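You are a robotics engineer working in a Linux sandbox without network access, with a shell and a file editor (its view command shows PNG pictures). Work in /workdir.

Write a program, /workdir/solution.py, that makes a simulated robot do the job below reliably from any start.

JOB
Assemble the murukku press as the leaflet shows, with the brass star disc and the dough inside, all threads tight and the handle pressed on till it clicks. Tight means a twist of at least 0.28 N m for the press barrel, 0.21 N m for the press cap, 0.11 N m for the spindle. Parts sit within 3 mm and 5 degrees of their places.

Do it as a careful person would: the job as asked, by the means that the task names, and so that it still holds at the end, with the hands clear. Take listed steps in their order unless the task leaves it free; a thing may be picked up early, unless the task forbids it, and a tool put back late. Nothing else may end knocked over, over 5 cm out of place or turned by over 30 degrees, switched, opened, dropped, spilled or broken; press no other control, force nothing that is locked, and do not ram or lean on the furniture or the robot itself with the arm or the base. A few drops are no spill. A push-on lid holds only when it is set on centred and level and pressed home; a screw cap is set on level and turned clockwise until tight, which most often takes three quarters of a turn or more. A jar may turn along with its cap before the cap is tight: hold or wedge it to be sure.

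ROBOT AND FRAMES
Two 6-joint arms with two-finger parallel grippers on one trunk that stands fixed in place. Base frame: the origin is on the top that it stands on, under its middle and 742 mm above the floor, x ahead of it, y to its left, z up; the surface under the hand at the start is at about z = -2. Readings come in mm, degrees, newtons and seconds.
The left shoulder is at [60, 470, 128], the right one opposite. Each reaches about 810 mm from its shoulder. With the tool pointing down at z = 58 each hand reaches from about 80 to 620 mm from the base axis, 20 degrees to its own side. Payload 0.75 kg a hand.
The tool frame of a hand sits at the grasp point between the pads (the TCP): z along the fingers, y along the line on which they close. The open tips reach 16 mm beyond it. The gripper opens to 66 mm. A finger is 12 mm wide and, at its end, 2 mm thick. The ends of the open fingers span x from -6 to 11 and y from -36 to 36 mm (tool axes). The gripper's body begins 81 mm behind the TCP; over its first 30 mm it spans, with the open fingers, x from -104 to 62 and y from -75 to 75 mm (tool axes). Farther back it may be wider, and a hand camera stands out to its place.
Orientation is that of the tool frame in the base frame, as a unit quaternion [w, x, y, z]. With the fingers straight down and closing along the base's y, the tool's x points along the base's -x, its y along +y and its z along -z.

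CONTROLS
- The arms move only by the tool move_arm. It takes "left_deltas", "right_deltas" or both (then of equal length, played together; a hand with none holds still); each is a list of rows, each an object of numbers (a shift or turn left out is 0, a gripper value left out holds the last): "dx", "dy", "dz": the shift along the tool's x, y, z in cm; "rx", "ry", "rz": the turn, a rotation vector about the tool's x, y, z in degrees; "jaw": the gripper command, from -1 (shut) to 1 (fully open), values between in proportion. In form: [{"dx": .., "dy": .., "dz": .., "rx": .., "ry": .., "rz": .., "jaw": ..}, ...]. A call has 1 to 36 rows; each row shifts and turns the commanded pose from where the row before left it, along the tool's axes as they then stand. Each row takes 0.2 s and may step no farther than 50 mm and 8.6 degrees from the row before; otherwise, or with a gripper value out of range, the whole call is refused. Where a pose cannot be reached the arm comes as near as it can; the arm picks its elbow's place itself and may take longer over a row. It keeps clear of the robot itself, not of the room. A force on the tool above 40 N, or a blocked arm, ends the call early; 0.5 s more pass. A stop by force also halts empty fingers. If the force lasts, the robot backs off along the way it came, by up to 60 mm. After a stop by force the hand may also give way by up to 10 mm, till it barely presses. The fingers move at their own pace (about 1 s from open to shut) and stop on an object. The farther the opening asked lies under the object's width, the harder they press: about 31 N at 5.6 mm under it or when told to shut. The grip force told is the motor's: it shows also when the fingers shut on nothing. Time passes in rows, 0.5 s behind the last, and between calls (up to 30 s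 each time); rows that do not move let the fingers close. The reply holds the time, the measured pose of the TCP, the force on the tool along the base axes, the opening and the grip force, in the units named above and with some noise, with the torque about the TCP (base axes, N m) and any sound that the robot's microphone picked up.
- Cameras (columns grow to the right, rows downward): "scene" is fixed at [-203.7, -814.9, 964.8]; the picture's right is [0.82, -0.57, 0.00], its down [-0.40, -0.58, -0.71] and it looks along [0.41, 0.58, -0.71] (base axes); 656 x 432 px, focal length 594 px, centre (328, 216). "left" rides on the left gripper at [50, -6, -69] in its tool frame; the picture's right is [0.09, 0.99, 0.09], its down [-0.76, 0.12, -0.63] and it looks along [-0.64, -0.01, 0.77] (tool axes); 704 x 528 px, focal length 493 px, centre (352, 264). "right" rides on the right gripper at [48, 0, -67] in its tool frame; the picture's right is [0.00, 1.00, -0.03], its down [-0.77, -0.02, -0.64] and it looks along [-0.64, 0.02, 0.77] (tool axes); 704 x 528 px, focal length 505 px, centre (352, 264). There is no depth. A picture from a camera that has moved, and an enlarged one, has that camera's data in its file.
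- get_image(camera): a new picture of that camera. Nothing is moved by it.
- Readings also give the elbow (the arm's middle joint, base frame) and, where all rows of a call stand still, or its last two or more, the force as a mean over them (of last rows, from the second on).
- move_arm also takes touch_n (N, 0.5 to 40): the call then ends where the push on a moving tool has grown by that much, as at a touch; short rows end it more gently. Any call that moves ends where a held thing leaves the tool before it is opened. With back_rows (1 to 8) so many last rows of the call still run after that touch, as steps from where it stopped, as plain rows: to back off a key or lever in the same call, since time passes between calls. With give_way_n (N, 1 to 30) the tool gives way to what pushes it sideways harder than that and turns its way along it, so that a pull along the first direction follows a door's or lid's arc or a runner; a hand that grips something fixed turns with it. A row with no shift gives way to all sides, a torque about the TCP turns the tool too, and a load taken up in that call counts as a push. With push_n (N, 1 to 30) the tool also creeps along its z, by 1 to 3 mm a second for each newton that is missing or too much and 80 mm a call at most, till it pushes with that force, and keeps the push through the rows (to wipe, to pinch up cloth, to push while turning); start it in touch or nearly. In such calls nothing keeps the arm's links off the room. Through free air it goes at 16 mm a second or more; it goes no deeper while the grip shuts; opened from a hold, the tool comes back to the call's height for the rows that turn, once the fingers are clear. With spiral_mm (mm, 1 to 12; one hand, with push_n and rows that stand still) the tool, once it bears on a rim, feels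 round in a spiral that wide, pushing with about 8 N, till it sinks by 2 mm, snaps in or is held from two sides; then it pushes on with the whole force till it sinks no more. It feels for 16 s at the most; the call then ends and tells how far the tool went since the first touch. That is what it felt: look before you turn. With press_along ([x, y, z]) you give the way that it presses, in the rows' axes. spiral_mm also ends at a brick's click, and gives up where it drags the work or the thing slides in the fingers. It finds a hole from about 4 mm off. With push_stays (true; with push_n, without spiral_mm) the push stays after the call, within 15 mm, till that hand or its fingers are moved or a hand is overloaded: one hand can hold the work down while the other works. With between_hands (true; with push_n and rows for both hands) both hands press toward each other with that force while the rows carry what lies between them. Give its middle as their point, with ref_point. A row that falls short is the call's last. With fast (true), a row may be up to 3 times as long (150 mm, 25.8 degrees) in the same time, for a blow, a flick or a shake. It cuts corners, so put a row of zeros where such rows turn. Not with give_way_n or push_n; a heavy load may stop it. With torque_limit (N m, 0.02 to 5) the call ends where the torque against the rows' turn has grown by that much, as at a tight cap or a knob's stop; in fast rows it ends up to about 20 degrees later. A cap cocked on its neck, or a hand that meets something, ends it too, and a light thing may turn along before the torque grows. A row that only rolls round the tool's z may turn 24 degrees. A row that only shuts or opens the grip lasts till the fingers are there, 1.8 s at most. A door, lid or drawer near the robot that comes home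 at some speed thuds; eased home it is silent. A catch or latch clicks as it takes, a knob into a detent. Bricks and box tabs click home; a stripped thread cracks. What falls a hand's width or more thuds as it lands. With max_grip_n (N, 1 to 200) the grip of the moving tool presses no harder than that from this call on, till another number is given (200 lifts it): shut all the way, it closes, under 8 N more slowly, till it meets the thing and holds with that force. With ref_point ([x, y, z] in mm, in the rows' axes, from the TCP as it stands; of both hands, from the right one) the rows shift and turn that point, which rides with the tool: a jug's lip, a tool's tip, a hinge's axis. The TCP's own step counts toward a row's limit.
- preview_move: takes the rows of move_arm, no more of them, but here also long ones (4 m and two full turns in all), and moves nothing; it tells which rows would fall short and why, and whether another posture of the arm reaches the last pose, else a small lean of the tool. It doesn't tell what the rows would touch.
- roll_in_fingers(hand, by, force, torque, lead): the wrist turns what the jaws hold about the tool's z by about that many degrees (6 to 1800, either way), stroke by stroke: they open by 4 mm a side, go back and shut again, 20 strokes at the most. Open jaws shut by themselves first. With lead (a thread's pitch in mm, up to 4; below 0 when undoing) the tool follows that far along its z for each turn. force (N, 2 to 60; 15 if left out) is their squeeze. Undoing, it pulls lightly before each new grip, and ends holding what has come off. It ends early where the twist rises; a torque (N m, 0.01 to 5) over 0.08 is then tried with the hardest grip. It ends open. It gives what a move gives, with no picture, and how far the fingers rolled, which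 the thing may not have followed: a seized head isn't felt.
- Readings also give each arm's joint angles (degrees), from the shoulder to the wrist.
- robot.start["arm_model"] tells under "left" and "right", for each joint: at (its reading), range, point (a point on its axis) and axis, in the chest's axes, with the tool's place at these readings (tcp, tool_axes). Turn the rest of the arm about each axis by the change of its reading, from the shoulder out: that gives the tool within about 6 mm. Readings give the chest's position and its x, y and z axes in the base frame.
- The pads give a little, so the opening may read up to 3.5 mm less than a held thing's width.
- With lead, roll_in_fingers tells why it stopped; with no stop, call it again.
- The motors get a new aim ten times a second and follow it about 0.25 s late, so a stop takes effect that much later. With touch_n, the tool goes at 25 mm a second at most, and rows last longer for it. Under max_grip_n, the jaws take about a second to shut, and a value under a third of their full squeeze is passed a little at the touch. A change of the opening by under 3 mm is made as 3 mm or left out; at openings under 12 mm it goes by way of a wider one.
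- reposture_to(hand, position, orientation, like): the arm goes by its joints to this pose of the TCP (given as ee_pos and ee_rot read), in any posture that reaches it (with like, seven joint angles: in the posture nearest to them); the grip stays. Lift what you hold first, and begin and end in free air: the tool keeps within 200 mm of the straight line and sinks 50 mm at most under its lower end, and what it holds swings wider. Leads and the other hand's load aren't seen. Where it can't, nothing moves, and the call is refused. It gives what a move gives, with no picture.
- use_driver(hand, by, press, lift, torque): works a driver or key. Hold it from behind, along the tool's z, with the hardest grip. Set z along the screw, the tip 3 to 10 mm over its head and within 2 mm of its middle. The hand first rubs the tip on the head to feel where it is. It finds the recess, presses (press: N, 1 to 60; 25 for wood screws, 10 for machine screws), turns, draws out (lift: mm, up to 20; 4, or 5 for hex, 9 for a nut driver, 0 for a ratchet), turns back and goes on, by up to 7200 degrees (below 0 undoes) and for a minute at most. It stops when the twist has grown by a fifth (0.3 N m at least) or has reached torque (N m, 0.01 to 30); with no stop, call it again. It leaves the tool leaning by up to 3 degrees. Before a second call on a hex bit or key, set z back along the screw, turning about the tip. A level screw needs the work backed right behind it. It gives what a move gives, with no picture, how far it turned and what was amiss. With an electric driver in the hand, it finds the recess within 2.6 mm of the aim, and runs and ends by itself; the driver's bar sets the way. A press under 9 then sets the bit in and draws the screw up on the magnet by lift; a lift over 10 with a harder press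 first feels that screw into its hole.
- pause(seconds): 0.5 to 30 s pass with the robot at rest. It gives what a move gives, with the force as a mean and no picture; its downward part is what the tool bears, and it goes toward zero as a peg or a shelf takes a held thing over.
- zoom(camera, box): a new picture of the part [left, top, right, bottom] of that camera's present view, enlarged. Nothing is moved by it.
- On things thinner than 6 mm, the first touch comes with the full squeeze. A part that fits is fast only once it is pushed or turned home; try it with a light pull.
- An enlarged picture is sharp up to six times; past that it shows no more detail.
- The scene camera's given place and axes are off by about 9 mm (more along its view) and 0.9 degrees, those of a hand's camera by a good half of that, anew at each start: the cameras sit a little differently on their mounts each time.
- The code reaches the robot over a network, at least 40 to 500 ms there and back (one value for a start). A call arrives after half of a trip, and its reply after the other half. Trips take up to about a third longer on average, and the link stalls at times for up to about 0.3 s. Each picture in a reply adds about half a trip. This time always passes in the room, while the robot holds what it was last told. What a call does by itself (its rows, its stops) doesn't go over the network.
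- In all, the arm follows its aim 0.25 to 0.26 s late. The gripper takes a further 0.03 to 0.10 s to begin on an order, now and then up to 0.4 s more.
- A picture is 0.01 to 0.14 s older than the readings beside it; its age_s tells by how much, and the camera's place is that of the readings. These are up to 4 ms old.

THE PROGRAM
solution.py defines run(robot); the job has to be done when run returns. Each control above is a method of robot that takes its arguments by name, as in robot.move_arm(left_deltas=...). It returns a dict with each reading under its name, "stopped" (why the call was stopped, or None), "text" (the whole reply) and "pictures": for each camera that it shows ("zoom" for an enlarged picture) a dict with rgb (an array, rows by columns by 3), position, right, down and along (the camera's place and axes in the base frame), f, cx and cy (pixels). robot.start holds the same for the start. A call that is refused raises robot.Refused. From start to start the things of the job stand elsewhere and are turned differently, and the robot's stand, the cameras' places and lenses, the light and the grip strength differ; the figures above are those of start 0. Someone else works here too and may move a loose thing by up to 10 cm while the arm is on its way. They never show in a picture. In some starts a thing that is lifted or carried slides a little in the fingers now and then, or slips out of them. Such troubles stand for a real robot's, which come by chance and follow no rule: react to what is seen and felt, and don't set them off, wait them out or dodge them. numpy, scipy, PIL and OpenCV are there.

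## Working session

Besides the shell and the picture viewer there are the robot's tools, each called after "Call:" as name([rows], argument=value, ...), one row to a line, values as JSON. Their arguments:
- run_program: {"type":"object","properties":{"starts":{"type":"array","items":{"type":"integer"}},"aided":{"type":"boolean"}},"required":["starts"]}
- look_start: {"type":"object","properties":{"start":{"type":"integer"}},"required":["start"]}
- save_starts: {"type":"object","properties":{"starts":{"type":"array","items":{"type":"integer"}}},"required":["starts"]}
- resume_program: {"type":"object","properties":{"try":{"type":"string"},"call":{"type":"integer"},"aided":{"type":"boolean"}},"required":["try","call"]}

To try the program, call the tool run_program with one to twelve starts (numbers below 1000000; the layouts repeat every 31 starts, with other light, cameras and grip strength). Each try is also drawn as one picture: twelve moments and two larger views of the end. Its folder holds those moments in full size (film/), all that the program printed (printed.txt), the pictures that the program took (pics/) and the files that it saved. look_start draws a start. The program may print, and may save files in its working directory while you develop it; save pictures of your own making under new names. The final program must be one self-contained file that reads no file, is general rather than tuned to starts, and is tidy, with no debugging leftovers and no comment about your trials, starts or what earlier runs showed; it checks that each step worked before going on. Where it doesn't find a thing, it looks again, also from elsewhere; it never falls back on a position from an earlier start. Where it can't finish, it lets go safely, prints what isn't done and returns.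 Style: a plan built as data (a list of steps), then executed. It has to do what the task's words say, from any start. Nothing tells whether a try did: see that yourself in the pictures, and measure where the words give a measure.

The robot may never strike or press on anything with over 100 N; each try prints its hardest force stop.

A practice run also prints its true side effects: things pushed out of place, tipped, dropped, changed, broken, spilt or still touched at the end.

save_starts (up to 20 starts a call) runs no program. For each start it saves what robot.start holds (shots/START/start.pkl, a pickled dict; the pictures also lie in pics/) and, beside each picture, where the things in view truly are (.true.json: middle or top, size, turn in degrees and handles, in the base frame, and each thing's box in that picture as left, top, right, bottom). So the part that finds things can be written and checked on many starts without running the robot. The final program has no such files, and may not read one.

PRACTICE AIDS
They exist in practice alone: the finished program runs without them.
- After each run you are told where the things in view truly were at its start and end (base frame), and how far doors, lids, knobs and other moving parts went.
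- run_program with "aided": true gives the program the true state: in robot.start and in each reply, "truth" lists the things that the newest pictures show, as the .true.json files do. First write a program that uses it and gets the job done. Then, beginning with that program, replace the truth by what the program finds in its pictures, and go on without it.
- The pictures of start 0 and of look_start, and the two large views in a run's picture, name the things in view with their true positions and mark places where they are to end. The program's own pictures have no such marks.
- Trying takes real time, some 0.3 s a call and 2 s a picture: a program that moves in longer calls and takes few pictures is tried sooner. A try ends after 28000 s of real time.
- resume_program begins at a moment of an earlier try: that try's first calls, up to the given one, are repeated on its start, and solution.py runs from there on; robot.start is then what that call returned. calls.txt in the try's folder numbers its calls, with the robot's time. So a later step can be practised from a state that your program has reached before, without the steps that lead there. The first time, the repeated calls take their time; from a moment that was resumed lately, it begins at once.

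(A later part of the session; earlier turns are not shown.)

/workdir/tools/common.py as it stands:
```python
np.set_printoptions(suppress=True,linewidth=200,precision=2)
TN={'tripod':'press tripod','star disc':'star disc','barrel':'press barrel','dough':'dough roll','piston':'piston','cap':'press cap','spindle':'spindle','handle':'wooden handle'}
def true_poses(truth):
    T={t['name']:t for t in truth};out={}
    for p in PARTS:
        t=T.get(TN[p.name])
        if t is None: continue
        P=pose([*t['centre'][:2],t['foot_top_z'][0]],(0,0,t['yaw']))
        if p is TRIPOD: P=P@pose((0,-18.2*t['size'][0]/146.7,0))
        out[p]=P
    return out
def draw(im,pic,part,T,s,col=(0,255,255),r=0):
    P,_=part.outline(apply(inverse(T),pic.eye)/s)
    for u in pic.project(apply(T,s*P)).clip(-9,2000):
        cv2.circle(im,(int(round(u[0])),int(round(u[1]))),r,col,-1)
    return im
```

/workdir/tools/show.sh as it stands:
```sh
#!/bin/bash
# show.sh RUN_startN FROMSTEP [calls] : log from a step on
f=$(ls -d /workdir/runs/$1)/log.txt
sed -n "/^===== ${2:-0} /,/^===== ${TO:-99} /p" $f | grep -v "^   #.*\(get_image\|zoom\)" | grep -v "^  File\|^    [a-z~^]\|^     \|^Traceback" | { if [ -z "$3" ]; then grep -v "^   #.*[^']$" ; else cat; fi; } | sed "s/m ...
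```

```bash
cd /workdir && ls runs/ && ls runs/062_start88 | head -50 && W=165 TO=10 tools/show.sh 062_start88 10 | grep -v "MOVED\|settled" | head -150
```

```text
050_start13
050_start2
050_start20
050_start26
050_start30
050_start33
050_start34
050_start35
050_start36
050_start37
050_start38
050_start4
051_start39
051_start40
051_start41
051_start42
051_start43
051_start44
051_start45
051_start46
051_start47
051_start48
051_start49
051_start50
055_start51
055_start52
055_start53
055_start54
055_start55
055_start56
055_start57
055_start58
055_start59
055_start60
055_start61
055_start62
057_start53
057_start57
057_start60
057_start61
057_start63
057_start64
057_start65
057_start66
057_start67
057_start68
057_start69
057_start70
061_start74
061_start75
061_start76
061_start79
061_start81
061_start82
061_start83
061_start84
062_start84
062_start85
062_start86
062_start87
062_start88
062_start89
062_start90
062_start91
062_start92
062_start93
062_start94
062_start95
calls.txt
ck_0058_s0.pkl
ck_0074_s1.pkl
ck_0111_s2.pkl
ck_0155_s3.pkl
ck_0253_s4.pkl
ck_0288_s5.pkl
ck_0314_s6.pkl
ck_0341_s7.pkl
ck_0437_s8.pkl
ck_0467_s9.pkl
ck_0631_s10.pkl
ck_0661_s11.pkl
ck_0676_s12.pkl
ck_0677_s13.pkl
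film
film.png
im_0.png
im_1.png
im_10.png
im_100.png
im_101.png
im_102.png
im_103.png
im_104.png
im_105.png
im_106.png
im_107.png
im_108.png
im_109.png
im_11.png
im_110.png
im_111.png
im_112.png
im_113.png
im_114.png
im_115.png
im_116.png
im_117.png
im_118.png
im_119.png
im_12.png
im_120.png
im_121.png
im_122.png
im_123.png
im_124.png
im_125.png
im_126.png
im_127.png
===== 10 screw the spindle tight
 STROKE False -161..146 [169.78 -74.48 232.36] [0.75 -.72 -4.38] 21.1 m.06 .06 .06 .04 .05 .05 .04 .09 .07 .03 .08 .05
 BETWEEN spindle [0.48 -.44 .36] q .87 n 70 in tool [0.68 .6 11.9 ]
 STROKE False -154..153 [170.29 -75.46 230.83] [0.3 .2 -4.18] 21.1 .04 .03 .03 .05 .02 .00 .04 .04 .02 .07 .06
 BETWEEN spindle [0.18 .11 .53] q .83 n 70 in tool [0.26 .14 14.38]
 STROKE False -162..145 [170.32 -75.54 226.42] [0.13 .1 -4.08] 21.1 .03 .04 .07 .03 .04 .06 .03 .06 .05 .09 .04
 BETWEEN spindle [0.15 .33 1.14] q .83 n 70 in tool [-.35 1.07 13.75]
 STROKE False -154..153 [170.25 -75.26 222.09] [0.2 .12 -4.49] 21.1 .02 .06 .05 .05 .01 .05 .06 .09 .05 .04 .03
 BETWEEN spindle [0.16 -.09 1.16] q .84 n 70 in tool [0.14 .49 13.17]
 STROKE False -162..145 [170. -75.63 218.91] [0.79 -.3 -4.33] 21.1 .06 .06 .06 .03 .06 .06 .08 .08 .03 .06 .12
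 BETWEEN spindle [-.65 -1.62 -.74] q .87 n 70 in tool [-.5 -.18 15.41]
 STROKE False -155..-72 [171.41 -78.94 216.1 ] [-.85 -.62 -2.15] 19.8 .10 .13 .17
 BETWEEN spindle [-.18 -.61 -. ] q .19 n 68 in tool [-1.66 -2.46 14.13]
!! screw the spindle tight: stopped in row 2 (right hand): the held thing left the tool; the commanded pose is now the measured one
 seen spindle:0.92/1.0 | cost 313.3 s .923 table -2.6 new [] .9s
 seen spindle:0.90/1.0 | cost 313.3 s .923 table -2.6 new [] .6s
 INSPECT spindle proud -.87 tilt .5 [160.23 -81.18 135.28] moved [-9.85 -6.69] vs truth (([-5.53, .15, .27]), 0) tripod yaw 115.0
 TURNED press barrel -2.0 at 609 twists ['m0.21', '0.31']
 STROKE False -156..-37 [161.1 -81.6 215.6] [-2.97 -.1 -11.82] 18.9 m.09 .27 m.09 .30 m.21 .31 m.07 .26 m.05 .14 .18 .10 .07
 BETWEEN spindle [0.29 -.84 -.87] q .80 n 70 in tool [0.66 -.41 3.07]
 STROKE True -157..-130 [160.95 -82.71 218.04] [1.77 -.3 -2.38] 21.1 .31 m.24
 seen cap:0.86/0.7 spindle:0.95/1.0 | cost 315.1 s .923 table -2.6 new [] .6s
 INSPECT spindle proud -.61 tilt .5 [162.41 -86.62 135.53] moved [1. -3.76] vs truth (([-4.98, -.37, .53]), 0) tripod yaw 89.0
== checkpoint s10 631 real 1661 s
===== 11 set the handle on the spindle
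 seen handle:0.95/0.9 | cost 317.7 s .923 table -2.6 new [] .8s
 LOAD handle foot [3.45 .39 26.39] lean [-.45 -.61] moved [1.15 -.16 7.85] q .36 .95 3 vs truth (([-5.88, -.12, 1.79]), 3)
 seen spindle:0.85/1.0 | cost 318.1 s .923 table -2.6 new [] 1.8s
 LOAD handle foot [2.9 .17 27.02] lean [-.14 -.03] moved [-.55 -.22 .63] q .98 1.0 2 vs truth (([-5.83, -.31, 2.67]), 3)
 LOAD handle foot [2.87 .13 27.02] lean [-.15 .21] moved [-.03 -.04 . ] q .95 .95 2 vs truth (([-5.4 , -.38, .73]), 1)
 DRIFT [0. .] [0] offset [-.23 -1.29 7.06]
 DIP 12.1 [0.08 1.38 -14.21]
 seen handle:0.99/0.9 | cost 318.6 s .923 table -2.6 new [] .9s
 INSPECT handle proud -.83 tilt .7 [161.77 -86.41 214.91] moved [-.09 -.3 ] vs truth (([-5.13, .61, -.09]), 0) tripod yaw 89.0
== checkpoint s11 661 real 1737 s
===== 12 press the handle on till it clicks
 DIP 4.3 [-.27 .77 -3.64]
 seen handle:0.98/0.9 | cost 317.8 s .923 table -2.6 new [] .9s
 INSPECT handle proud -1.08 tilt .4 [162.13 -86.23 213.55] moved [0.17 .15] vs truth (([-5.82, -.21, -.45]), 0) tripod yaw 89.0
== checkpoint s12 676 real 1764 s
===== 13 take the hands clear
== checkpoint s13 677 real 1768 s
!! ok 677 calls; real 1768 s
```

```bash
cd /workdir && cat tools/devtail.py | head -220
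```

```text
# ---- development harness
import pickle as _pk, os as _os, sys as _sys, json as _js, time as _tm, traceback as _tb, io as _io
np.set_printoptions(suppress=True, linewidth=200, precision=2)
_LOG = open('log.txt', 'w')
def log(*a):
    print(*a, file=_LOG); _LOG.flush()
exec(open('/workdir/tools/common.py').read())
class Proxy:
    def __init__(s, robot, n=0):
        s.r, s.n, s.start, s.Refused, s.truth, s.t0 = robot, n, robot.start, robot.Refused, {}, _tm.time()
        s.note(robot.start)
    def note(s, o):
        for t in o.get('truth') or []:
            b = s.truth.get(t['name']); held = [TN[a.load.part.name] for a in (RIG[0].arms if RIG else []) if a.load]
            if b and 'centre' in t and t['name'] not in held and np.abs(np.subtract(t['centre'], b['centre'])).max() > 2.5: log('  MOVED', t['name'], b['centre'], t['centre'], t.get('tilt'))
            s.truth[t['name']] = t
    def __getattr__(s, name):
        def call(**kw):
            s.n += 1
            o = getattr(s.r, name)(**kw); s.note(o)
            h = kw.get('hand') or ('left' if 'left_deltas' in kw else 'right')
            opts = {k: (len(v) if k.endswith('deltas') else v) for k, v in kw.items() if k not in ('position', 'orientation', 'like')}
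            if h + '_ee_pos' in o:
                std = ('time', 'left_', 'right_', 'chest', 'left joints allow', 'right joints allow')
                extra = [l for l in o['text'].split('\n') if l and not l.startswith(std)]
                log(f"   #{s.n} t{o['time']:.0f} {name[:6]} {opts} p{o[h+'_ee_pos']} F{o[h+'_contact_force']} M{o[h+'_ft_torque']} o{o[h+'_opening']} g{o[h+'_grip_force']}", 'STOP:' + str(o['stopped']) if o['stopped'] else '', extra or '')
            else: log(f"   #{s.n} {name} {opts}", o.get('text', '')[:200] if name == 'preview_move' else '')
            return o
        return call
_IMS = {}
def _im(f, near):
    f = f if _os.path.exists(f) and f.startswith('/workdir/runs') else _os.path.join(_os.path.dirname(near), _os.path.basename(f))
    o = cv2.imread(f, -1); _IMS[id(o)] = (f, o); return o
class _P(_pk.Pickler):
    def persistent_id(s, o):
        if isinstance(o, Proxy): return ('robot',)
        if isinstance(o, np.ndarray) and o.dtype == np.uint8 and o.size > 100000:
            if id(o) not in _IMS:
                _IMS[id(o)] = (_os.path.abspath(f'im_{len(_IMS)}.png'), o); cv2.imwrite(_IMS[id(o)][0], o)
            return ('image', _IMS[id(o)][0])
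        if isinstance(o, Part) and o in PARTS: return ('part', o.name)
        if isinstance(o, type) and globals().get(o.__name__) is o and o.__module__ == Arm.__module__: return ('class', o.__name__)
def save(rig, name):
    for p in rig.world.placements:
        for x in p.sightings: x.picture.shed()
    n = rig.left.robot.n
    _P(open(f'ck_{n:04d}_{name}.pkl', 'wb')).dump((n, rig)); log('== checkpoint', name, n, 'real %.0f s' % (_tm.time() - rig.left.robot.t0))
def load(f, proxy):
    class U(_pk.Unpickler):
        def persistent_load(s, i): return proxy if i[0] == 'robot' else _im(i[1], f) if i[0] == 'image' else globals()[i[1]] if i[0] == 'class' else next(p for p in PARTS if p.name == i[1])
    n, rig = U(open(f, 'rb')).load()
    if proxy: proxy.n = n
    return rig
_observe = World.observe
def _obs(self, picture, *a, **k):
    n = list(self.placements); t = _tm.process_time(); S = _observe(self, picture, *a, **k)
    log('  seen', ' '.join(f'{p.name}:{v.quality:.2f}/{v.in_view:.1f}' for p, v in S.items()), '| cost %.1f s %.3f table %.1f' % (self.cost, self.scale, self.table), 'new', [p.part.name for p in self.placements if p not in n], 'slack', picture.slack, '%.1fs' % (_tm.process_time() - t))
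    if getattr(picture, 'n', 0) and getattr(RIG[0], 'done', 0):
        if a and a[0] and a[0][0] not in S:
            log('  MISSED', a[0][0].name, picture.n); _MISS.append(1)
            if len(_MISS) < 5: RIG[0].missed = (picture, a[0][0]); save(RIG[0], 'miss'); del RIG[0].missed
        L = picture.arm.load
        overlay(picture, [(p, self.current[p].pose) for p in self.current if p in S or p in (a[0] if a else ())] + ([(L.part, picture.arm.tool @ L.pose)] if L else []), self.scale, 'obs')
    return S
World.observe = _obs
_look = Arm.look
def _lk(self):
    p = _look(self); p.n = self.robot.n; return p
Arm.look = _lk
_settle = Arm.settle
def _st(self, target, point=FINGERTIP, *a, **k):
    n = self.robot.n; r = _settle(self, target, point, *a, **k)
    log('  settled', self.robot.n - n, 'calls, miss', difference(self.tool @ pose(point), target @ pose(point)), 'sag', self.sag); return r
Arm.settle = _st
def report(rig):
    TP = true_poses(list(rig.left.robot.truth.values()))
    for a in rig.arms: log(a.side, a.errors)
    for p in rig.world.current.values(): log(' ', p.part.name, len(p.sightings), p.at, 'tilt %.1f' % tilt_of(p.pose), difference(p.pose, TP[p.part])[:3] if p.part in TP else '')
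def truth(rig, *names):
    for n in names: log('  TRUE', rig.left.robot.truth.get(TN[n]))
def run(robot):
    proxy = Proxy(robot)
    try:
        t0 = robot.start.get('time', 0) or robot.start.get('t', 0)
        if RESUME and 'time' not in robot.start: t0 = robot.pause(seconds=0.5)['time'] - 0.8; _X.append(1)
        rig = load(RESUME[min(RESUME, key=lambda t: abs(t - t0))], proxy) if RESUME and t0 > 1 else Rig(proxy); RIG.append(rig); proxy.n += len(_X)
        if 'script' in globals(): return script(rig)
        for number, step in list(enumerate(PLAN))[getattr(rig, 'done', 0):STOP]:
            log('=====', number, step[0])
            ok = carry_out(proxy, rig, *step); rig.done = number + 1
            if not ok:
                print('Not done:', step[0]); log('GIVE UP'); give_up(proxy, rig); return
            if number == 0: report(rig)
            if proxy.truth or number == 0: save(rig, f's{number}')
        print('ok', proxy.n, 'calls; real %.0f s' % (_tm.time() - proxy.t0))
    except Exception:
        log(_tb.format_exc()); _print(_tb.format_exc()[-300:])
RIG, _MISS, _X = [], [], []
_print = print
def print(*a, **k):
    if 'file' not in k: log('!!', *a)
    _print(*(str(x)[:130] if 'file' not in k else x for x in a), **k)
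_ml = Arm.measure_load
_fp = fit_outline
_FITS = []
def fit_outline(*a, **k):
    f = _fp(*a, **k); _FITS.append(round(f.quality, 2) if f else 0); return f
def _m(self, p):
    _FITS.clear(); b = self.load.pose; r = _ml(self, p); L = self.load
    log('  LOAD', L.part.name, 'foot', L.foot, 'lean', L.pose[:2, 2] / RAD, 'moved', L.foot - b[:3, 3], 'q', _FITS[0], max(_FITS), len(_FITS), 'vs truth', _vs(L.part, self.tool @ L.pose)); return r
Arm.measure_load = _m
def _vs(part, T):
    TP = true_poses(list(RIG[0].left.robot.truth.values()))
    return (apply(T, part.height / 2 * UP) - apply(TP[part], part.height / 2 * UP), RIG[0].left.robot.truth[TN[part.name]]['tilt']) if part in TP else ''
_ins = Rig.inspect
def _i(self, part, h, axis, *a):
    r = _ins(self, part, h, axis, *a); P = self.world.current[part]
    log('  INSPECT', part.name, 'proud %.2f tilt %.1f' % (r, tilt_of(P.pose)), P.at, 'moved', (P.at - axis)[:2], 'vs truth', _vs(part, P.pose), 'tripod yaw', self.left.robot.truth.get('press tripod', {}).get('yaw')); return r
Rig.inspect = _i
_dip = Arm.dip
def _d(self, point, depth, force):
    p = apply(self.tool, point); _dip(self, point, depth, force); log('  DIP %.1f' % depth, apply(self.tool, point) - p)
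Arm.dip = _d
_tw = Arm.twist
_TW = []
def _t(self, seconds=0.0):
    r = _tw(self, seconds); _TW.append(('m%.2f' if seconds else '%.2f') % r); return r
Arm.twist = _t
_tts = turn_to_stop
def turn_to_stop(arm, *a):
    p, r0 = arm.tool[:3, 3], arm.rolled; r = _tts(arm, *a); log('  STROKE', r, '%.0f..%.0f' % (r0, arm.rolled), p, arm.tool[:3, 3] - p, arm.opening, ' '.join(_TW).replace('0.', '.')); _TW.clear(); return r
def overlay(picture, items, s, name):
    im = cv2.resize(picture.rgb, None, fx=1, fy=1)
    for part, T in items: draw(im, picture, part, T, s, r=1)
    cv2.imwrite(f'ov_{picture.n:04d}_{name}.jpg', im[..., ::-1])
def scene(rig, at, half=90):
    r = rig.left.robot; p = Picture(SCENE0[0] if SCENE0 else r.get_image(camera='scene')['pictures']['scene'])
    if not SCENE0: SCENE0.append(dict(rgb=p.rgb, f=p.f, cx=p.centre[0]+.5, cy=p.centre[1]+.5, position=p.eye, right=p.camera[:3,0], down=p.camera[:3,1], along=p.camera[:3,2]))
    c = p.project(np.array(at, float)); h = half * p.pixels_per_mm(np.array(at, float))
    r.zoom(camera='scene', box=[int(max(0, c[0]-1.5*h)), int(max(0, c[1]-h)), int(min(p.rgb.shape[1], c[0]+1.5*h)), int(min(p.rgb.shape[0], c[1]+h))])
SCENE0 = []
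_ls = likeliest_shift
def likeliest_shift(m):
    r = _ls(m)
    if m: log('  LANDED', m[-1], 'next', r[:2])
    return r
_roll = Arm.roll
def _r(self, angle, pace):
    p = self.tool[:3, 3]; _roll(self, angle, pace)
    if self.load and angle: log('  TURNIN', angle, self.tool[:3, 3] - p)
Arm.roll = _r
_note = Proxy.note
_Y = {}
def _n(s, o):
    _note(s, o); T = {t['name']: t for t in o.get('truth') or []}
    for a, b, k in (('press tripod', 'press barrel', 4), ('press barrel', 'press cap', 8), ('press cap', 'spindle', 10)):
        if a in T and b in T and RIG:
            y = T[b]['yaw'] - T[a]['yaw']
            if getattr(RIG[0], 'done', 0) > k and b in _Y and abs(wrapped(y - _Y[b])) > 1.5: log('  TURNED', b, wrapped(y - _Y[b]), 'at', s.n, 'twists', _TW[-2:])
            elif getattr(RIG[0], 'done', 0) > k and b in _Y: continue
            _Y[b] = y
Proxy.note = _n
_drift = World.track
def _dr(self, picture, part, top):
    _FITS.clear(); r = _drift(self, picture, part, top); L = picture.arm.load
    log('  DRIFT', (r - self.top_of(part))[:2], _FITS, 'offset', apply(picture.arm.tool, L.foot) - r); return r
World.track = _dr
_load = load
def load(f, proxy):
    rig = _load(f, proxy)
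    if not hasattr(rig, 'site'):
        rig.site = [p for p in rig.world.placements if p.part is TRIPOD][-1].at.copy()
        for a, p in zip(rig.arms, rig.overview): a.first_picture = p
    return rig
_bf = World.between_fingers
def _b(self, picture, part, guess):
    fit = fit_part(picture, part, guess, self.scale, (3, 3, 1.5, 0.05, 0.05, 5)); r = _bf(self, picture, part, guess)
    log('  BETWEEN', part.name, (fit.pose - guess)[:3, 3] if fit else None, 'q %.2f n %d' % (fit.quality, len(fit.points)) if fit else '', 'in tool', apply(inverse(picture.arm.tool), r + self.scale * GRIPS[part].level * UP))
    if fit: overlay(picture, [(part, fit.pose)], self.scale, 'btw')
    return r
World.between_fingers = _b
```

```bash
cd /workdir && for r in 062_start88 062_start93; do echo == $r; awk '/===== 10/,/===== 11/' runs/$r/log.txt | grep -v "MOVED\|settled" | tail -95 | cut -c1-170; done
```

```text
== 062_start88
   #553 t856 move_a {'right_deltas': 2} p[169.2, -74.2, 221.7] F[-1.0, -2.5, 8.1] M[0.56, -0.02, -0.02] o21.1 g32.8  
   #554 t858 move_a {'right_deltas': 2} p[168.9, -74.0, 221.4] F[1.5, 4.3, 12.5] M[-0.23, 0.23, 0.08] o21.1 g33.3  
   #555 t858 move_a {'right_deltas': 2} p[168.9, -73.8, 221.0] F[-3.4, -9.5, 3.4] M[0.43, -0.19, 0.03] o21.1 g32.7  
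   #556 t859 move_a {'right_deltas': 2} p[168.7, -73.7, 220.5] F[1.3, -0.3, 8.0] M[-0.2, 0.16, 0.08] o21.1 g32.9  
   #557 t860 move_a {'right_deltas': 2} p[168.9, -73.7, 220.2] F[2.3, 4.0, 11.0] M[-0.37, 0.24, 0.06] o21.1 g33.4  
   #558 t861 move_a {'right_deltas': 2} p[169.5, -73.5, 219.6] F[0.2, -1.4, 7.6] M[-0.08, 0.17, 0.07] o21.1 g33.2  
   #559 t862 move_a {'right_deltas': 2} p[169.9, -73.5, 219.2] F[-1.1, -4.1, 6.0] M[-0.01, -0.2, 0.05] o21.1 g33.1  
   #560 t863 move_a {'right_deltas': 2} p[170.2, -73.8, 219.0] F[2.0, -0.3, 7.1] M[0.19, 0.2, 0.08] o21.1 g33.2  
   #561 t864 move_a {'right_deltas': 2} p[170.5, -73.8, 218.6] F[4.5, 8.3, 16.0] M[-0.14, 0.14, 0.09] o21.1 g32.3  
   #562 t865 move_a {'right_deltas': 2} p[170.3, -74.1, 218.1] F[2.3, 3.5, 10.2] M[0.22, -0.12, 0.02] o21.1 g33.0  
   #563 t866 move_a {'right_deltas': 2} p[170.2, -74.4, 217.7] F[1.8, 1.5, 14.4] M[0.34, -0.25, 0.04] o21.1 g32.8  
   #564 t867 move_a {'right_deltas': 2} p[170.0, -74.5, 217.3] F[1.2, -1.2, 12.9] M[0.33, -0.19, 0.1] o21.1 g32.9  
  STROKE False -162..145 [170.   -75.63 218.91] [ 0.79 -0.3  -4.33] 21.1 .06 .06 .06 .03 .06 .06 .08 .08 .03 .06 .12
   #565 t868 move_a {'right_deltas': 2} p[169.3, -75.3, 218.8] F[1.6, 2.8, -0.1] M[-0.05, 0.07, 0.0] o21.1 g32.6  
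   #566 t869 move_a {'right_deltas': 2, 'max_grip_n': 200.0} p[169.4, -75.3, 219.0] F[1.7, 3.3, 2.6] M[-0.39, 0.16, 0.07] o42.2 g0.2  
   #567 t870 move_a {'right_deltas': 2} p[168.9, -75.2, 219.0] F[2.0, 3.0, -0.1] M[-0.06, 0.06, 0.07] o42.2 g0.0  
   #568 get_image {'camera': 'right'} 
  BETWEEN spindle [-0.65 -1.62 -0.74] q 0.87 n 70 in tool [-0.5  -0.18 15.41]
   #569 t874 move_a {'right_deltas': 16} p[168.8, -75.2, 219.0] F[-1.1, -3.5, -4.3] M[0.26, -0.06, 0.0] o42.2 g0.0  
   #570 t876 move_a {'right_deltas': 2, 'max_grip_n': 200.0} p[169.8, -76.7, 220.5] F[-0.2, -5.5, 1.7] M[-0.31, -0.01, 0.06] o21.1 g33.3  
   #571 t876 move_a {'right_deltas': 2} p[170.6, -77.5, 218.7] F[0.0, -3.8, 11.7] M[0.11, 0.08, 0.02] o21.1 g33.5  
   #572 t878 move_a {'right_deltas': 2} p[170.7, -78.1, 218.0] F[1.0, -7.2, 18.7] M[-0.27, 0.1, 0.11] o21.1 g32.9  
   #573 t878 move_a {'right_deltas': 2} p[170.2, -78.1, 217.1] F[-1.8, -8.1, 13.9] M[0.18, -0.16, 0.12] o21.1 g33.2  
   #574 t879 move_a {'right_deltas': 2} p[169.7, -78.1, 216.5] F[0.4, -2.0, 8.1] M[0.11, -0.11, 0.16] o19.8 g33.6  
  STROKE False -155..-72 [171.41 -78.94 216.1 ] [-0.85 -0.62 -2.15] 19.8 .10 .13 .17
   #575 t880 move_a {'right_deltas': 2} p[169.9, -79.7, 218.4] F[-1.3, -1.3, -0.6] M[-0.09, 0.1, -0.07] o19.5 g32.7  
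   #576 t882 move_a {'right_deltas': 2, 'max_grip_n': 200.0} p[169.8, -79.9, 218.4] F[-1.0, -0.9, -0.8] M[-0.33, 0.18, 0.05] o41.6 g0.0  
   #577 t883 move_a {'right_deltas': 2} p[169.8, -79.9, 218.4] F[0.6, 2.1, 0.2] M[-0.15, 0.15, 0.06] o41.6 g0.0  
   #578 get_image {'camera': 'right'} 
  BETWEEN spindle [-0.18 -0.61 -0.  ] q 0.19 n 68 in tool [-1.66 -2.46 14.13]
   #579 t884 move_a {'right_deltas': 5} p[169.6, -80.0, 218.5] F[-0.4, -2.6, -3.7] M[0.04, -0.06, -0.02] o41.6 g0.0  
   #580 t885 move_a {'right_deltas': 2} p[169.4, -78.7, 220.7] F[5.2, 17.8, 6.2] M[-0.4, 0.09, -0.03] o41.6 g0.0  
   #581 t887 move_a {'right_deltas': 2, 'max_grip_n': 200.0} p[162.6, -77.8, 223.2] F[1.0, 12.4, 0.4] M[-0.38, 0.01, 0.08] o19.8 g32.5  
   #582 t888 move_a {'right_deltas': 2} p[162.8, -77.0, 220.7] F[-3.8, 4.3, 9.2] M[-0.32, 0.07, -0.03] o19.5 g32.8  
   #583 t889 move_a {'right_deltas': 2} p[174.4, -79.2, 218.6] F[0.1, 0.7, 3.4] M[-0.22, 0.09, -0.04] o0.0 g19.5 STOP:stopped in row 2 (right hand): the held thing left t
!! screw the spindle tight: stopped in row 2 (right hand): the held thing left the tool; the commanded pose is now the measured one
   #584 t890 move_a {'right_deltas': 2} p[175.4, -79.2, 221.1] F[4.8, 5.9, -1.2] M[0.15, -0.05, 0.0] o0.0 g19.3  
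   #585 t897 move_a {'right_deltas': 28} p[166.6, -74.9, 275.8] F[-4.1, -16.9, -11.7] M[0.41, -0.2, 0.01] o0.0 g20.3  
   #586 get_image {'camera': 'right'} 
  seen spindle:0.92/1.0 | cost 313.3 s 0.923 table -2.6 new [] slack [ 0.  0.  0.  0.  0. -0.] 0.9s
   #587 t902 move_a {'right_deltas': 12} p[149.1, -63.7, 271.5] F[-3.3, -14.2, -7.9] M[-0.05, -0.07, -0.04] o0.0 g19.8  
   #588 get_image {'camera': 'right'} 
  seen spindle:0.90/1.0 | cost 313.3 s 0.923 table -2.6 new [] slack [ 0.02 -0.01  0.03  0.   -0.   -0.  ] 0.6s
  INSPECT spindle proud -0.87 tilt 0.5 [160.23 -81.18 135.28] moved [-9.85 -6.69] vs truth (array([-5.53,  0.15,  0.27]), 0) tripod yaw 115.0
   #589 t904 move_a {'right_deltas': 2, 'max_grip_n': 200.0} p[148.2, -62.9, 271.4] F[-0.8, -8.6, -3.2] M[-0.39, 0.11, -0.01] o41.6 g0.0  
   #590 t908 move_a {'right_deltas': 20} p[157.0, -84.0, 265.8] F[4.3, 18.9, 8.9] M[-0.23, -0.07, -0.03] o41.6 g0.1  
   #591 get_image {'camera': 'right'} 
   #592 t910 move_a {'right_deltas': 2} p[158.0, -82.1, 264.2] F[-3.8, -13.5, -7.1] M[-0.44, 0.06, 0.0] o41.6 g0.1  
   #593 t910 move_a {'right_deltas': 2} p[159.3, -79.5, 265.3] F[-5.0, -14.3, -10.1] M[0.31, -0.09, 0.05] o41.6 g0.0  
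   #594 t913 move_a {'right_deltas': 10} p[159.3, -80.4, 225.8] F[1.2, 6.5, 6.1] M[-0.42, 0.11, 0.03] o41.6 g0.1  
   #595 t914 move_a {'right_deltas': 2} p[158.3, -80.2, 216.5] F[1.1, -0.3, 4.7] M[-0.15, 0.08, 0.03] o41.6 g0.0  
   #596 t915 move_a {'right_deltas': 2} p[158.6, -80.5, 218.0] F[-0.4, 1.2, -6.3] M[-0.35, 0.13, -0.04] o41.6 g0.2  
   #597 t916 move_a {'right_deltas': 2} p[158.9, -78.8, 220.8] F[-1.2, -3.4, -8.9] M[0.34, -0.14, 0.0] o41.6 g0.0  
   #598 t917 move_a {'right_deltas': 2} p[158.7, -79.9, 218.6] F[2.6, 14.6, 5.0] M[-0.21, -0.02, -0.02] o41.6 g0.1  
   #599 t918 move_a {'right_deltas': 2} p[159.1, -81.0, 218.6] F[1.5, 6.9, 0.6] M[-0.17, 0.16, -0.01] o41.6 g0.1  
   #600 t919 move_a {'right_deltas': 2} p[159.3, -81.0, 218.6] F[1.5, 7.1, 0.1] M[0.03, -0.1, 0.02] o41.6 g0.0  
   #601 t920 pause {'seconds': 0.6} p[159.3, -81.0, 218.6] F[1.2, 8.0, 0.4] M[0.04, -0.15, 0.08] o41.6 g0.1  
   #602 t921 move_a {'right_deltas': 2, 'max_grip_n': 200.0} p[159.1, -80.3, 220.6] F[0.8, 2.7, -1.5] M[0.31, -0.06, -0.06] o21.1 g32.8  
   #603 t922 move_a {'right_deltas': 2} p[160.1, -80.2, 218.3] F[1.1, 1.2, 7.1] M[0.44, -0.13, 0.01] o21.1 g33.4  
   #604 t923 move_a {'right_deltas': 2} p[158.4, -80.2, 216.4] F[-2.4, -9.1, 2.1] M[0.48, -0.2, 0.24] o21.1 g33.0  
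   #605 t924 pause {'seconds': 0.6} p[158.5, -80.0, 216.0] F[-3.4, -5.1, 1.8] M[0.42, -0.1, 0.07] o21.1 g32.5  
   #606 t925 move_a {'right_deltas': 1} p[158.1, -79.9, 215.5] F[0.9, 5.2, 10.1] M[-0.37, -0.03, 0.32] o21.1 g32.7  
   #607 t926 pause {'seconds': 0.6} p[158.0, -79.9, 215.4] F[-0.4, 4.2, 8.0] M[-0.26, 0.01, 0.22] o21.1 g32.9  
   #608 t927 move_a {'right_deltas': 1} p[157.6, -79.6, 215.0] F[-1.1, -1.2, 4.3] M[0.05, -0.05, 0.31] o21.1 g32.8  
  TURNED press barrel -2.0 at 609 twists ['m0.21', '0.31']
   #609 t928 pause {'seconds': 0.6} p[157.8, -80.1, 214.0] F[-0.3, -0.2, 5.2] M[0.43, -0.06, 0.05] o20.8 g32.4  
   #610 t929 move_a {'right_deltas': 1} p[156.9, -79.8, 213.8] F[-2.1, -4.9, 0.0] M[0.19, -0.06, 0.25] o21.1 g32.9  
   #611 t930 pause {'seconds': 0.6} p[157.1, -81.5, 213.2] F[-1.4, -4.0, 9.1] M[0.27, -0.1, 0.03] o21.1 g32.7  
   #612 t931 move_a {'right_deltas': 1} p[156.2, -81.6, 211.7] F[-4.0, -8.9, 8.7] M[-0.05, 0.0, 0.14] o21.1 g32.9  
   #613 t932 move_a {'right_deltas': 2} p[155.6, -81.0, 211.0] F[0.2, 1.6, 2.2] M[-0.18, 0.03, 0.19] o21.1 g33.3  
   #614 t933 move_a {'right_deltas': 1} p[155.1, -80.9, 209.4] F[-5.3, -3.0, 9.7] M[-0.18, 0.14, 0.11] o21.1 g32.8  
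   #615 t934 move_a {'right_deltas': 2} p[157.1, -80.2, 206.4] F[0.6, 3.3, -2.1] M[-0.26, 0.11, 0.08] o18.9 g33.1  
  STROKE False -156..-37 [161.1 -81.6 215.6] [ -2.97  -0.1  -11.82] 18.9 m.09 .27 m.09 .30 m.21 .31 m.07 .26 m.05 .14 .18 .10 .07
   #616 t935 move_a {'right_deltas': 2} p[158.2, -80.6, 206.4] F[-0.8, -5.3, -8.7] M[0.18, 0.09, -0.06] o18.6 g32.5  
   #617 t936 move_a {'right_deltas': 2, 'max_grip_n': 200.0} p[157.7, -80.5, 206.4] F[-0.3, -3.5, -2.6] M[-0.25, 0.14, 0.06] o41.6 g0.1  
   #618 t937 move_a {'right_deltas': 2} p[157.7, -80.5, 206.4] F[0.1, 1.7, 1.4] M[-0.34, 0.17, 0.04] o41.6 g0.0  
   #619 get_image {'camera': 'right'} 
  BETWEEN spindle [ 0.29 -0.84 -0.87] q 0.80 n 70 in tool [ 0.66 -0.41  3.07]
   #620 t939 move_a {'right_deltas': 7} p[158.2, -80.6, 206.4] F[0.2, -0.3, -1.3] M[-0.3, 0.0, 0.02] o41.6 g0.1  
   #621 t940 move_a {'right_deltas': 2} p[157.7, -81.8, 216.1] F[0.3, 1.3, -7.4] M[-0.24, -0.03, -0.05] o41.6 g0.1  
   #622 t941 move_a {'right_deltas': 2} p[157.9, -80.5, 220.8] F[0.6, 4.9, -4.3] M[-0.36, 0.02, 0.07] o41.6 g0.0  
   #623 t942 move_a {'right_deltas': 2, 'max_grip_n': 200.0} p[159.0, -81.4, 223.5] F[1.1, 0.3, -7.4] M[0.01, 0.11, -0.03] o21.1 g32.6  
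   #624 t943 move_a {'right_deltas': 2} p[159.9, -81.3, 220.6] F[1.0, -1.6, 10.5] M[0.19, -0.16, 0.01] o21.1 g33.1  
   #625 t944 move_a {'right_deltas': 2} p[161.6, -81.6, 218.7] F[1.7, -2.6, 6.7] M[0.24, -0.04, 0.3] o21.1 g32.9  
   #626 t945 pause {'seconds': 0.6} p[161.7, -81.6, 218.2] F[1.6, 0.3, 6.5] M[0.17, -0.04, 0.23] o21.1 g33.2  
  STROKE True -157..-130 [160.95 -82.71 218.04] [ 1.77 -0.3  -2.38] 21.1 .31 m.24
   #627 t946 move_a {'right_deltas': 2} p[161.7, -82.3, 220.2] F[-1.4, -3.7, -5.5] M[-0.01, 0.08, 0.02] o21.1 g33.4  
   #628 t948 move_a {'right_deltas': 2, 'max_grip_n': 200.0} p[162.2, -82.0, 220.5] F[1.2, 3.3, 2.8] M[-0.43, 0.17, 0.01] o42.2 g0.2  
   #629 t948 move_a {'right_deltas': 2} p[162.2, -82.0, 220.5] F[-1.6, -5.3, -4.4] M[0.05, 0.05, -0.02] o42.2 g0.1  
   #630 t955 move_a {'right_deltas': 27} p[161.2, -80.1, 268.1] F[-4.4, -15.6, -9.9] M[0.44, -0.03, -0.01] o42.2 g0.1  
   #631 get_image {'camera': 'right'} 
  seen cap:0.86/0.7 spindle:0.95/1.0 | cost 315.1 s 0.923 table -2.6 new [] slack [ 0.    0.   -0.05 -0.    0.01 -0.  ] 0.6s
  INSPECT spindle proud -0.61 tilt 0.5 [162.41 -86.62 135.53] moved [ 1.   -3.76] vs truth (array([-4.98, -0.37,  0.53]), 0) tripod yaw 89.0
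== checkpoint s10 631 real 1661 s
===== 11 set the handle on the spindle
== 062_start93
   #547 t985 move_a {'right_deltas': 2, 'max_grip_n': 200.0} p[172.2, -78.0, 220.5] F[2.2, 9.3, 4.0] M[-0.42, 0.0, -0.01] o42.0 g0.0  ['stops so far: 1, the hardest at 46
   #548 t986 move_a {'right_deltas': 2} p[172.2, -78.0, 220.5] F[2.3, 9.1, 4.3] M[-0.41, -0.01, 0.01] o42.0 g0.1  ['stops so far: 1, the hardest at 46 N']
   #549 get_image {'camera': 'right'} 
  BETWEEN spindle [0.31 0.   0.71] q 0.83 n 71 in tool [ 0.41  0.14 16.85]
   #550 t990 move_a {'right_deltas': 16} p[172.3, -77.7, 220.5] F[0.0, 1.9, 0.0] M[0.14, -0.21, 0.01] o42.0 g0.1  ['stops so far: 1, the hardest at 46 N']
   #551 t991 move_a {'right_deltas': 2} p[172.2, -77.9, 220.5] F[1.7, 4.4, 0.8] M[0.34, -0.01, -0.03] o42.0 g0.0  ['stops so far: 1, the hardest at 46 N']
   #552 t992 move_a {'right_deltas': 2} p[172.0, -79.0, 218.9] F[-2.0, -6.4, -1.5] M[0.45, -0.09, 0.01] o42.0 g0.1  ['stops so far: 1, the hardest at 46 N']
   #553 t993 move_a {'right_deltas': 2, 'max_grip_n': 200.0} p[171.4, -78.9, 218.9] F[0.2, -0.1, 2.3] M[-0.25, 0.22, 0.05] o21.0 g30.3  ['stops so far: 1, the hardest at 
   #554 t994 move_a {'right_deltas': 2} p[171.5, -78.9, 218.9] F[-0.8, -0.2, 6.7] M[-0.18, -0.2, -0.05] o21.0 g30.3  ['stops so far: 1, the hardest at 46 N']
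   #555 t995 move_a {'right_deltas': 2} p[171.0, -78.5, 218.6] F[-0.5, -0.4, 5.6] M[-0.14, 0.14, 0.03] o21.0 g30.0  ['stops so far: 1, the hardest at 46 N']
   #556 t996 move_a {'right_deltas': 2} p[170.8, -77.7, 218.2] F[0.6, 3.6, 6.9] M[-0.13, 0.1, 0.01] o21.0 g30.4  ['stops so far: 1, the hardest at 46 N']
   #557 t997 move_a {'right_deltas': 2} p[170.9, -77.6, 217.9] F[-1.1, 2.6, 4.9] M[0.2, 0.06, 0.04] o21.0 g30.1  ['stops so far: 1, the hardest at 46 N']
   #558 t998 move_a {'right_deltas': 2} p[171.2, -77.8, 217.5] F[-0.1, 0.7, 5.0] M[0.18, 0.11, 0.06] o21.0 g29.8  ['stops so far: 1, the hardest at 46 N']
   #559 t999 move_a {'right_deltas': 2} p[171.8, -77.8, 217.3] F[-0.1, 0.8, 5.2] M[0.19, 0.13, 0.02] o21.0 g30.0  ['stops so far: 1, the hardest at 46 N']
   #560 t1000 move_a {'right_deltas': 2} p[173.7, -78.6, 216.6] F[1.7, -1.0, 13.3] M[0.43, 0.1, 0.14] o21.0 g29.7  ['stops so far: 1, the hardest at 46 N']
   #561 t1001 move_a {'right_deltas': 1} p[173.8, -78.9, 216.1] F[3.9, 5.6, 7.2] M[-0.15, 0.31, 0.08] o21.0 g30.3  ['stops so far: 1, the hardest at 46 N']
   #562 t1002 move_a {'right_deltas': 2} p[174.2, -79.2, 215.7] F[2.2, 4.5, 5.8] M[0.2, 0.2, 0.08] o21.0 g29.7  ['stops so far: 1, the hardest at 46 N']
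   #563 t1003 move_a {'right_deltas': 2} p[173.5, -79.9, 215.5] F[-0.3, -3.5, 0.0] M[0.32, -0.14, 0.17] o21.3 g29.5  ['stops so far: 1, the hardest at 46 N']
   #564 t1004 pause {'seconds': 0.6} p[172.8, -81.3, 213.9] F[0.6, -1.1, -0.3] M[0.16, -0.14, 0.01] o21.3 g29.7  ['stops so far: 1, the hardest at 46 N']
   #565 t1005 move_a {'right_deltas': 1} p[169.5, -80.3, 213.7] F[-0.4, -1.5, 5.2] M[0.12, 0.06, 0.1] o21.0 g29.8  ['stops so far: 1, the hardest at 46 N']
   #566 t1006 move_a {'right_deltas': 1} p[168.4, -80.1, 213.8] F[0.6, 3.2, 6.2] M[-0.29, 0.14, 0.18] o21.0 g29.9  ['stops so far: 1, the hardest at 46 N']
   #567 t1007 pause {'seconds': 0.6} p[168.6, -80.7, 213.3] F[-1.2, -5.3, 3.0] M[0.34, -0.1, 0.09] o21.0 g30.2  ['stops so far: 1, the hardest at 46 N']
   #568 t1008 move_a {'right_deltas': 1} p[167.6, -80.6, 213.0] F[-2.2, 0.1, 2.6] M[-0.29, 0.14, 0.19] o21.0 g29.7  ['stops so far: 1, the hardest at 46 N']
   #569 t1009 pause {'seconds': 0.6} p[168.1, -80.5, 213.0] F[-3.2, -4.9, 0.7] M[0.03, 0.02, 0.06] o21.0 g30.0  ['stops so far: 1, the hardest at 46 N']
   #570 t1010 move_a {'right_deltas': 1} p[167.7, -80.2, 212.2] F[-3.2, -7.7, 6.8] M[0.09, 0.06, 0.12] o21.0 g29.7  ['stops so far: 1, the hardest at 46 N']
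   #571 t1011 move_a {'right_deltas': 1} p[167.0, -80.0, 212.2] F[-3.0, -5.8, -0.6] M[0.09, -0.08, 0.22] o21.0 g29.6  ['stops so far: 1, the hardest at 46 N']
  TURNED press barrel -2.0 at 572 twists ['0.12', '0.22']
   #572 t1012 pause {'seconds': 0.6} p[167.5, -80.0, 211.9] F[-0.4, 0.6, 0.0] M[-0.19, 0.02, 0.02] o21.0 g30.1  ['stops so far: 1, the hardest at 46 N']
   #573 t1013 move_a {'right_deltas': 1} p[166.7, -79.6, 211.8] F[-2.0, -1.3, 0.4] M[-0.08, -0.04, 0.14] o21.0 g30.4  ['stops so far: 1, the hardest at 46 N']
   #574 t1014 move_a {'right_deltas': 1} p[166.6, -79.6, 211.0] F[-2.5, -0.8, 2.6] M[-0.22, 0.03, 0.15] o20.6 g30.2  ['stops so far: 1, the hardest at 46 N']
   #575 t1014 move_a {'right_deltas': 1} p[166.2, -79.6, 210.6] F[-4.6, -5.6, -0.5] M[0.31, -0.22, 0.12] o20.6 g29.6  ['stops so far: 1, the hardest at 46 N']
   #576 t1015 move_a {'right_deltas': 1} p[166.1, -78.9, 210.4] F[-4.1, -0.8, 0.2] M[-0.1, -0.1, 0.14] o20.6 g29.9  ['stops so far: 1, the hardest at 46 N']
   #577 t1016 move_a {'right_deltas': 1} p[166.9, -78.8, 209.7] F[-1.0, 4.1, -0.2] M[-0.07, -0.04, 0.15] o19.6 g29.4  ['stops so far: 1, the hardest at 46 N']
  STROKE False -156..144 [169.72 -81.69 219.48] [-4.54  0.19 -9.16] 19.6 .03 .01 .04 .06 .02 .15 .08 .09 .17 m.01 .10 .18 m.09 .19 m.06 .12 .22 m.02 .14 .14 .12 .13 .15
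   #578 t1017 move_a {'right_deltas': 2} p[166.3, -78.7, 210.0] F[0.1, 4.3, 3.0] M[-0.39, -0.05, -0.03] o19.6 g30.1  ['stops so far: 1, the hardest at 46 N']
   #579 t1019 move_a {'right_deltas': 2, 'max_grip_n': 200.0} p[162.7, -78.4, 209.9] F[-2.4, -5.2, -3.8] M[0.27, 0.01, -0.05] o42.3 g0.0  ['stops so far: 1, the hardest a
   #580 t1020 move_a {'right_deltas': 2} p[163.0, -78.6, 209.9] F[1.1, 5.0, 0.2] M[-0.24, -0.02, -0.01] o42.3 g0.1  ['stops so far: 1, the hardest at 46 N']
   #581 get_image {'camera': 'right'} 
  BETWEEN spindle [ 0.38  1.23 -0.01] q 0.04 n 72 in tool [-2.19  5.93  8.21]
   #582 t1024 move_a {'right_deltas': 16} p[164.3, -77.3, 210.4] F[3.1, 7.3, 1.7] M[-0.35, 0.24, -0.14] o42.3 g0.0  ['stops so far: 1, the hardest at 46 N']
   #583 t1026 move_a {'right_deltas': 2} p[166.0, -77.9, 212.3] F[1.4, 1.9, -7.3] M[0.27, 0.07, -0.08] o42.0 g0.0  ['stops so far: 1, the hardest at 46 N']
   #584 t1026 move_a {'right_deltas': 2} p[169.1, -79.0, 218.3] F[6.7, 20.3, 6.3] M[-0.45, 0.03, -0.01] o42.0 g0.1  ['stops so far: 1, the hardest at 46 N']
   #585 t1028 move_a {'right_deltas': 2, 'max_grip_n': 200.0} p[168.8, -79.8, 218.5] F[4.6, 13.6, 2.1] M[-0.05, 0.0, 0.04] o0.0 g20.5  ['stops so far: 1, the hardest at 4
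!! screw the spindle tight: the fingers have missed the spindle
   #586 t1029 move_a {'right_deltas': 2} p[168.8, -79.8, 218.5] F[2.4, 8.9, 3.2] M[-0.35, -0.04, 0.0] o0.0 g20.2  ['stops so far: 1, the hardest at 46 N']
   #587 t1037 move_a {'right_deltas': 31} p[172.2, -77.2, 268.7] F[-5.8, -16.5, -11.6] M[0.39, -0.26, -0.02] o0.0 g20.9  ['stops so far: 1, the hardest at 46 N']
   #588 get_image {'camera': 'right'} 
  seen spindle:0.82/1.0 | cost 354.0 s 0.921 table -1.8 new [] slack [-0.  0.  0.  0.  0. -0.] 2.0s
   #589 t1041 move_a {'right_deltas': 4} p[164.3, -68.2, 267.2] F[-2.7, -10.9, -5.0] M[-0.23, 0.09, -0.03] o0.0 g20.4  ['stops so far: 1, the hardest at 46 N']
   #590 get_image {'camera': 'right'} 
  seen cap:0.87/0.6 spindle:0.84/1.0 | cost 353.7 s 0.921 table -1.8 new [] slack [-0.    0.   -0.02  0.   -0.    0.  ] 1.8s
   #591 t1047 move_a {'right_deltas': 11} p[160.0, -48.6, 265.1] F[2.3, 6.2, 2.4] M[-0.34, 0.08, 0.01] o0.0 g20.1  ['stops so far: 1, the hardest at 46 N']
   #592 get_image {'camera': 'right'} 
  seen cap:0.92/0.6 spindle:0.89/1.0 | cost 356.0 s 0.921 table -1.8 new [] slack [ 0.03  0.03  0.06  0.    0.   -0.  ] 0.7s
  INSPECT spindle proud -0.29 tilt 0.1 [138.45 -66.17 136.4 ] moved [-31.65  13.22] vs truth (array([-3.44, -2.13,  1.4 ]), 0) tripod yaw 171.0
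   #593 t1050 move_a {'right_deltas': 2, 'max_grip_n': 200.0} p[160.2, -48.7, 265.0] F[-0.6, -2.5, -2.4] M[0.16, 0.08, 0.04] o66.1 g0.1  ['stops so far: 1, the hardest at
   #594 t1056 move_a {'right_deltas': 21} p[118.7, -171.3, 163.7] F[2.5, 14.8, 0.2] M[0.41, -0.21, 0.02] o66.1 g0.1  ['stops so far: 1, the hardest at 46 N']
   #595 get_image {'camera': 'right'} 
  seen tripod:0.85/1.0 cap:0.91/0.7 | cost 358.0 s 0.922 table -1.9 new [] slack [ 0.06  0.07  0.16  0.03 -0.01 -0.01] 7.0s
   #596 t1065 move_a {'right_deltas': 2, 'max_grip_n': 200.0} p[118.8, -171.9, 163.4] F[2.6, 9.0, -0.4] M[0.47, 0.03, -0.02] o31.1 g0.0  ['stops so far: 1, the hardest at
   #597 t1067 move_a {'right_deltas': 9} p[132.1, -122.0, 171.3] F[5.0, 13.4, 2.8] M[-0.45, 0.2, 0.04] o31.1 g0.1  ['stops so far: 1, the hardest at 46 N']
   #598 get_image {'camera': 'right'} 
   #599 t1072 move_a {'right_deltas': 22} p[131.9, -122.7, 56.8] F[1.7, 1.6, 7.9] M[-0.41, 0.12, 0.17] o31.1 g0.1  ['stops so far: 1, the hardest at 46 N']
   #600 t1074 move_a {'right_deltas': 2} p[133.1, -124.7, 51.4] F[-3.6, -10.6, 1.7] M[0.04, -0.08, 0.01] o31.1 g0.0  ['stops so far: 1, the hardest at 46 N']
   #601 t1075 move_a {'right_deltas': 2, 'max_grip_n': 200.0} p[134.0, -123.5, 51.5] F[-0.1, -7.2, 5.2] M[-0.45, 0.2, -0.02] o9.1 g30.4  ['stops so far: 1, the hardest at
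   #602 t1077 move_a {'right_deltas': 8} p[153.5, -126.2, 50.7] F[-14.1, -12.9, 3.2] M[0.33, -0.62, 0.09] o9.1 g30.0  ['stops so far: 1, the hardest at 46 N']
   #603 t1078 move_a {'right_deltas': 2, 'max_grip_n': 200.0} p[161.7, -128.4, 48.7] F[-3.2, -11.4, 2.1] M[-0.25, 0.27, 0.06] o31.1 g0.1  ['stops so far: 1, the hardest a
   #604 t1080 move_a {'right_deltas': 2} p[162.2, -128.9, 48.5] F[-0.3, 2.2, -3.2] M[0.16, -0.07, -0.1] o31.1 g0.0  ['stops so far: 1, the hardest at 46 N']
   #605 t1088 move_a {'right_deltas': 35} p[168.0, -66.9, 265.2] F[-3.4, -18.5, -11.2] M[0.44, 0.03, 0.11] o31.1 g0.1  ['stops so far: 1, the hardest at 46 N']
   #606 get_image {'camera': 'right'} 
  seen cap:0.82/0.6 spindle:0.85/1.0 | cost 357.0 s 0.922 table -1.9 new [] slack [ 0.    0.   -0.01 -0.    0.    0.  ] 1.1s
   #607 t1091 move_a {'right_deltas': 2, 'max_grip_n': 200.0} p[168.0, -66.9, 265.2] F[-0.2, -1.1, -0.3] M[0.12, -0.02, 0.04] o42.0 g0.1  ['stops so far: 1, the hardest a
   #608 t1097 move_a {'right_deltas': 27} p[154.6, -66.5, 255.2] F[5.0, 21.8, 8.6] M[-0.5, -0.02, -0.09] o42.0 g0.0  ['stops so far: 1, the hardest at 46 N']
   #609 get_image {'camera': 'right'} 
   #610 t1098 move_a {'right_deltas': 2} p[153.2, -66.2, 255.4] F[0.1, 4.8, -2.0] M[-0.42, -0.03, -0.01] o42.0 g0.1  ['stops so far: 1, the hardest at 46 N']
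   #611 t1100 move_a {'right_deltas': 9} p[154.7, -64.4, 218.7] F[4.4, 20.0, 7.1] M[-0.44, 0.0, -0.01] o42.0 g0.0  ['stops so far: 1, the hardest at 46 N']
   #612 t1102 move_a {'right_deltas': 2} p[154.7, -66.1, 218.7] F[6.1, 20.7, 7.3] M[-0.46, -0.02, -0.01] o42.0 g0.0  ['stops so far: 1, the hardest at 46 N']
   #613 t1102 move_a {'right_deltas': 2} p[153.1, -66.3, 216.5] F[0.7, 1.5, 6.9] M[-0.37, 0.18, 0.01] o42.0 g0.0  ['stops so far: 1, the hardest at 46 N']
   #614 t1104 move_a {'right_deltas': 2} p[153.2, -65.9, 214.2] F[-1.7, -8.7, -2.2] M[0.41, -0.02, -0.09] o42.0 g0.1  ['stops so far: 1, the hardest at 46 N']
   #615 t1104 move_a {'right_deltas': 2} p[153.0, -65.8, 213.6] F[-0.3, -7.6, -1.6] M[0.48, -0.08, -0.01] o42.0 g0.0  ['stops so far: 1, the hardest at 46 N']
   #616 t1106 pause {'seconds': 0.6} p[153.0, -65.9, 213.6] F[-2.1, -7.3, -1.5] M[0.43, -0.1, 0.04] o42.0 g0.0  ['stops so far: 1, the hardest at 46 N']
   #617 t1107 move_a {'right_deltas': 2, 'max_grip_n': 200.0} p[153.8, -66.7, 213.6] F[1.2, -3.5, 17.7] M[-0.37, -0.1, 0.0] o21.0 g30.8  ['stops so far: 1, the hardest at
   #618 t1108 move_a {'right_deltas': 2} p[153.5, -67.1, 211.8] F[-0.7, -4.4, 8.4] M[0.2, -0.07, -0.03] o20.6 g30.0  ['stops so far: 1, the hardest at 46 N']
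   #619 t1109 move_a {'right_deltas': 2} p[155.0, -67.8, 211.0] F[3.3, 6.6, 12.5] M[-0.31, 0.09, 0.26] o21.3 g29.7  ['stops so far: 1, the hardest at 46 N']
   #620 t1110 pause {'seconds': 0.6} p[155.0, -67.8, 211.0] F[2.4, 7.0, 16.5] M[-0.45, 0.04, 0.24] o21.0 g29.8  ['stops so far: 1, the hardest at 46 N']
  STROKE True -152..-125 [151.83 -69.89 212.5 ] [ 1.45 -0.67 -0.77] 21.0 m.05 .26 m.24
   #621 t1111 move_a {'right_deltas': 2} p[154.9, -67.9, 212.3] F[0.0, 1.2, -2.6] M[-0.44, 0.04, -0.02] o21.0 g30.0  ['stops so far: 1, the hardest at 46 N']
   #622 t1113 move_a {'right_deltas': 2, 'max_grip_n': 200.0} p[155.2, -68.4, 212.1] F[0.3, -2.2, -2.1] M[0.05, 0.03, 0.02] o42.0 g0.0  ['stops so far: 1, the hardest at 
   #623 t1114 move_a {'right_deltas': 2} p[155.3, -68.1, 212.1] F[0.0, 3.4, 1.1] M[-0.44, 0.07, -0.03] o42.0 g0.1  ['stops so far: 1, the hardest at 46 N']
   #624 t1121 move_a {'right_deltas': 26} p[155.1, -66.0, 267.5] F[-3.1, -10.5, -4.2] M[-0.07, -0.1, -0.01] o42.0 g0.0  ['stops so far: 1, the hardest at 46 N']
   #625 get_image {'camera': 'right'} 
  seen cap:0.86/0.6 spindle:0.89/1.0 | cost 357.1 s 0.922 table -1.9 new [] slack [-0.    0.   -0.03  0.    0.    0.  ] 0.7s
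  INSPECT spindle proud -0.77 tilt 0.2 [152.38 -73.41 135.89] moved [-0.3 -3.4] vs truth (array([-3.75, -2.37,  0.89]), 0) tripod yaw 175.0
== checkpoint s10 625 real 1842 s
===== 11 set the handle on the spindle
```

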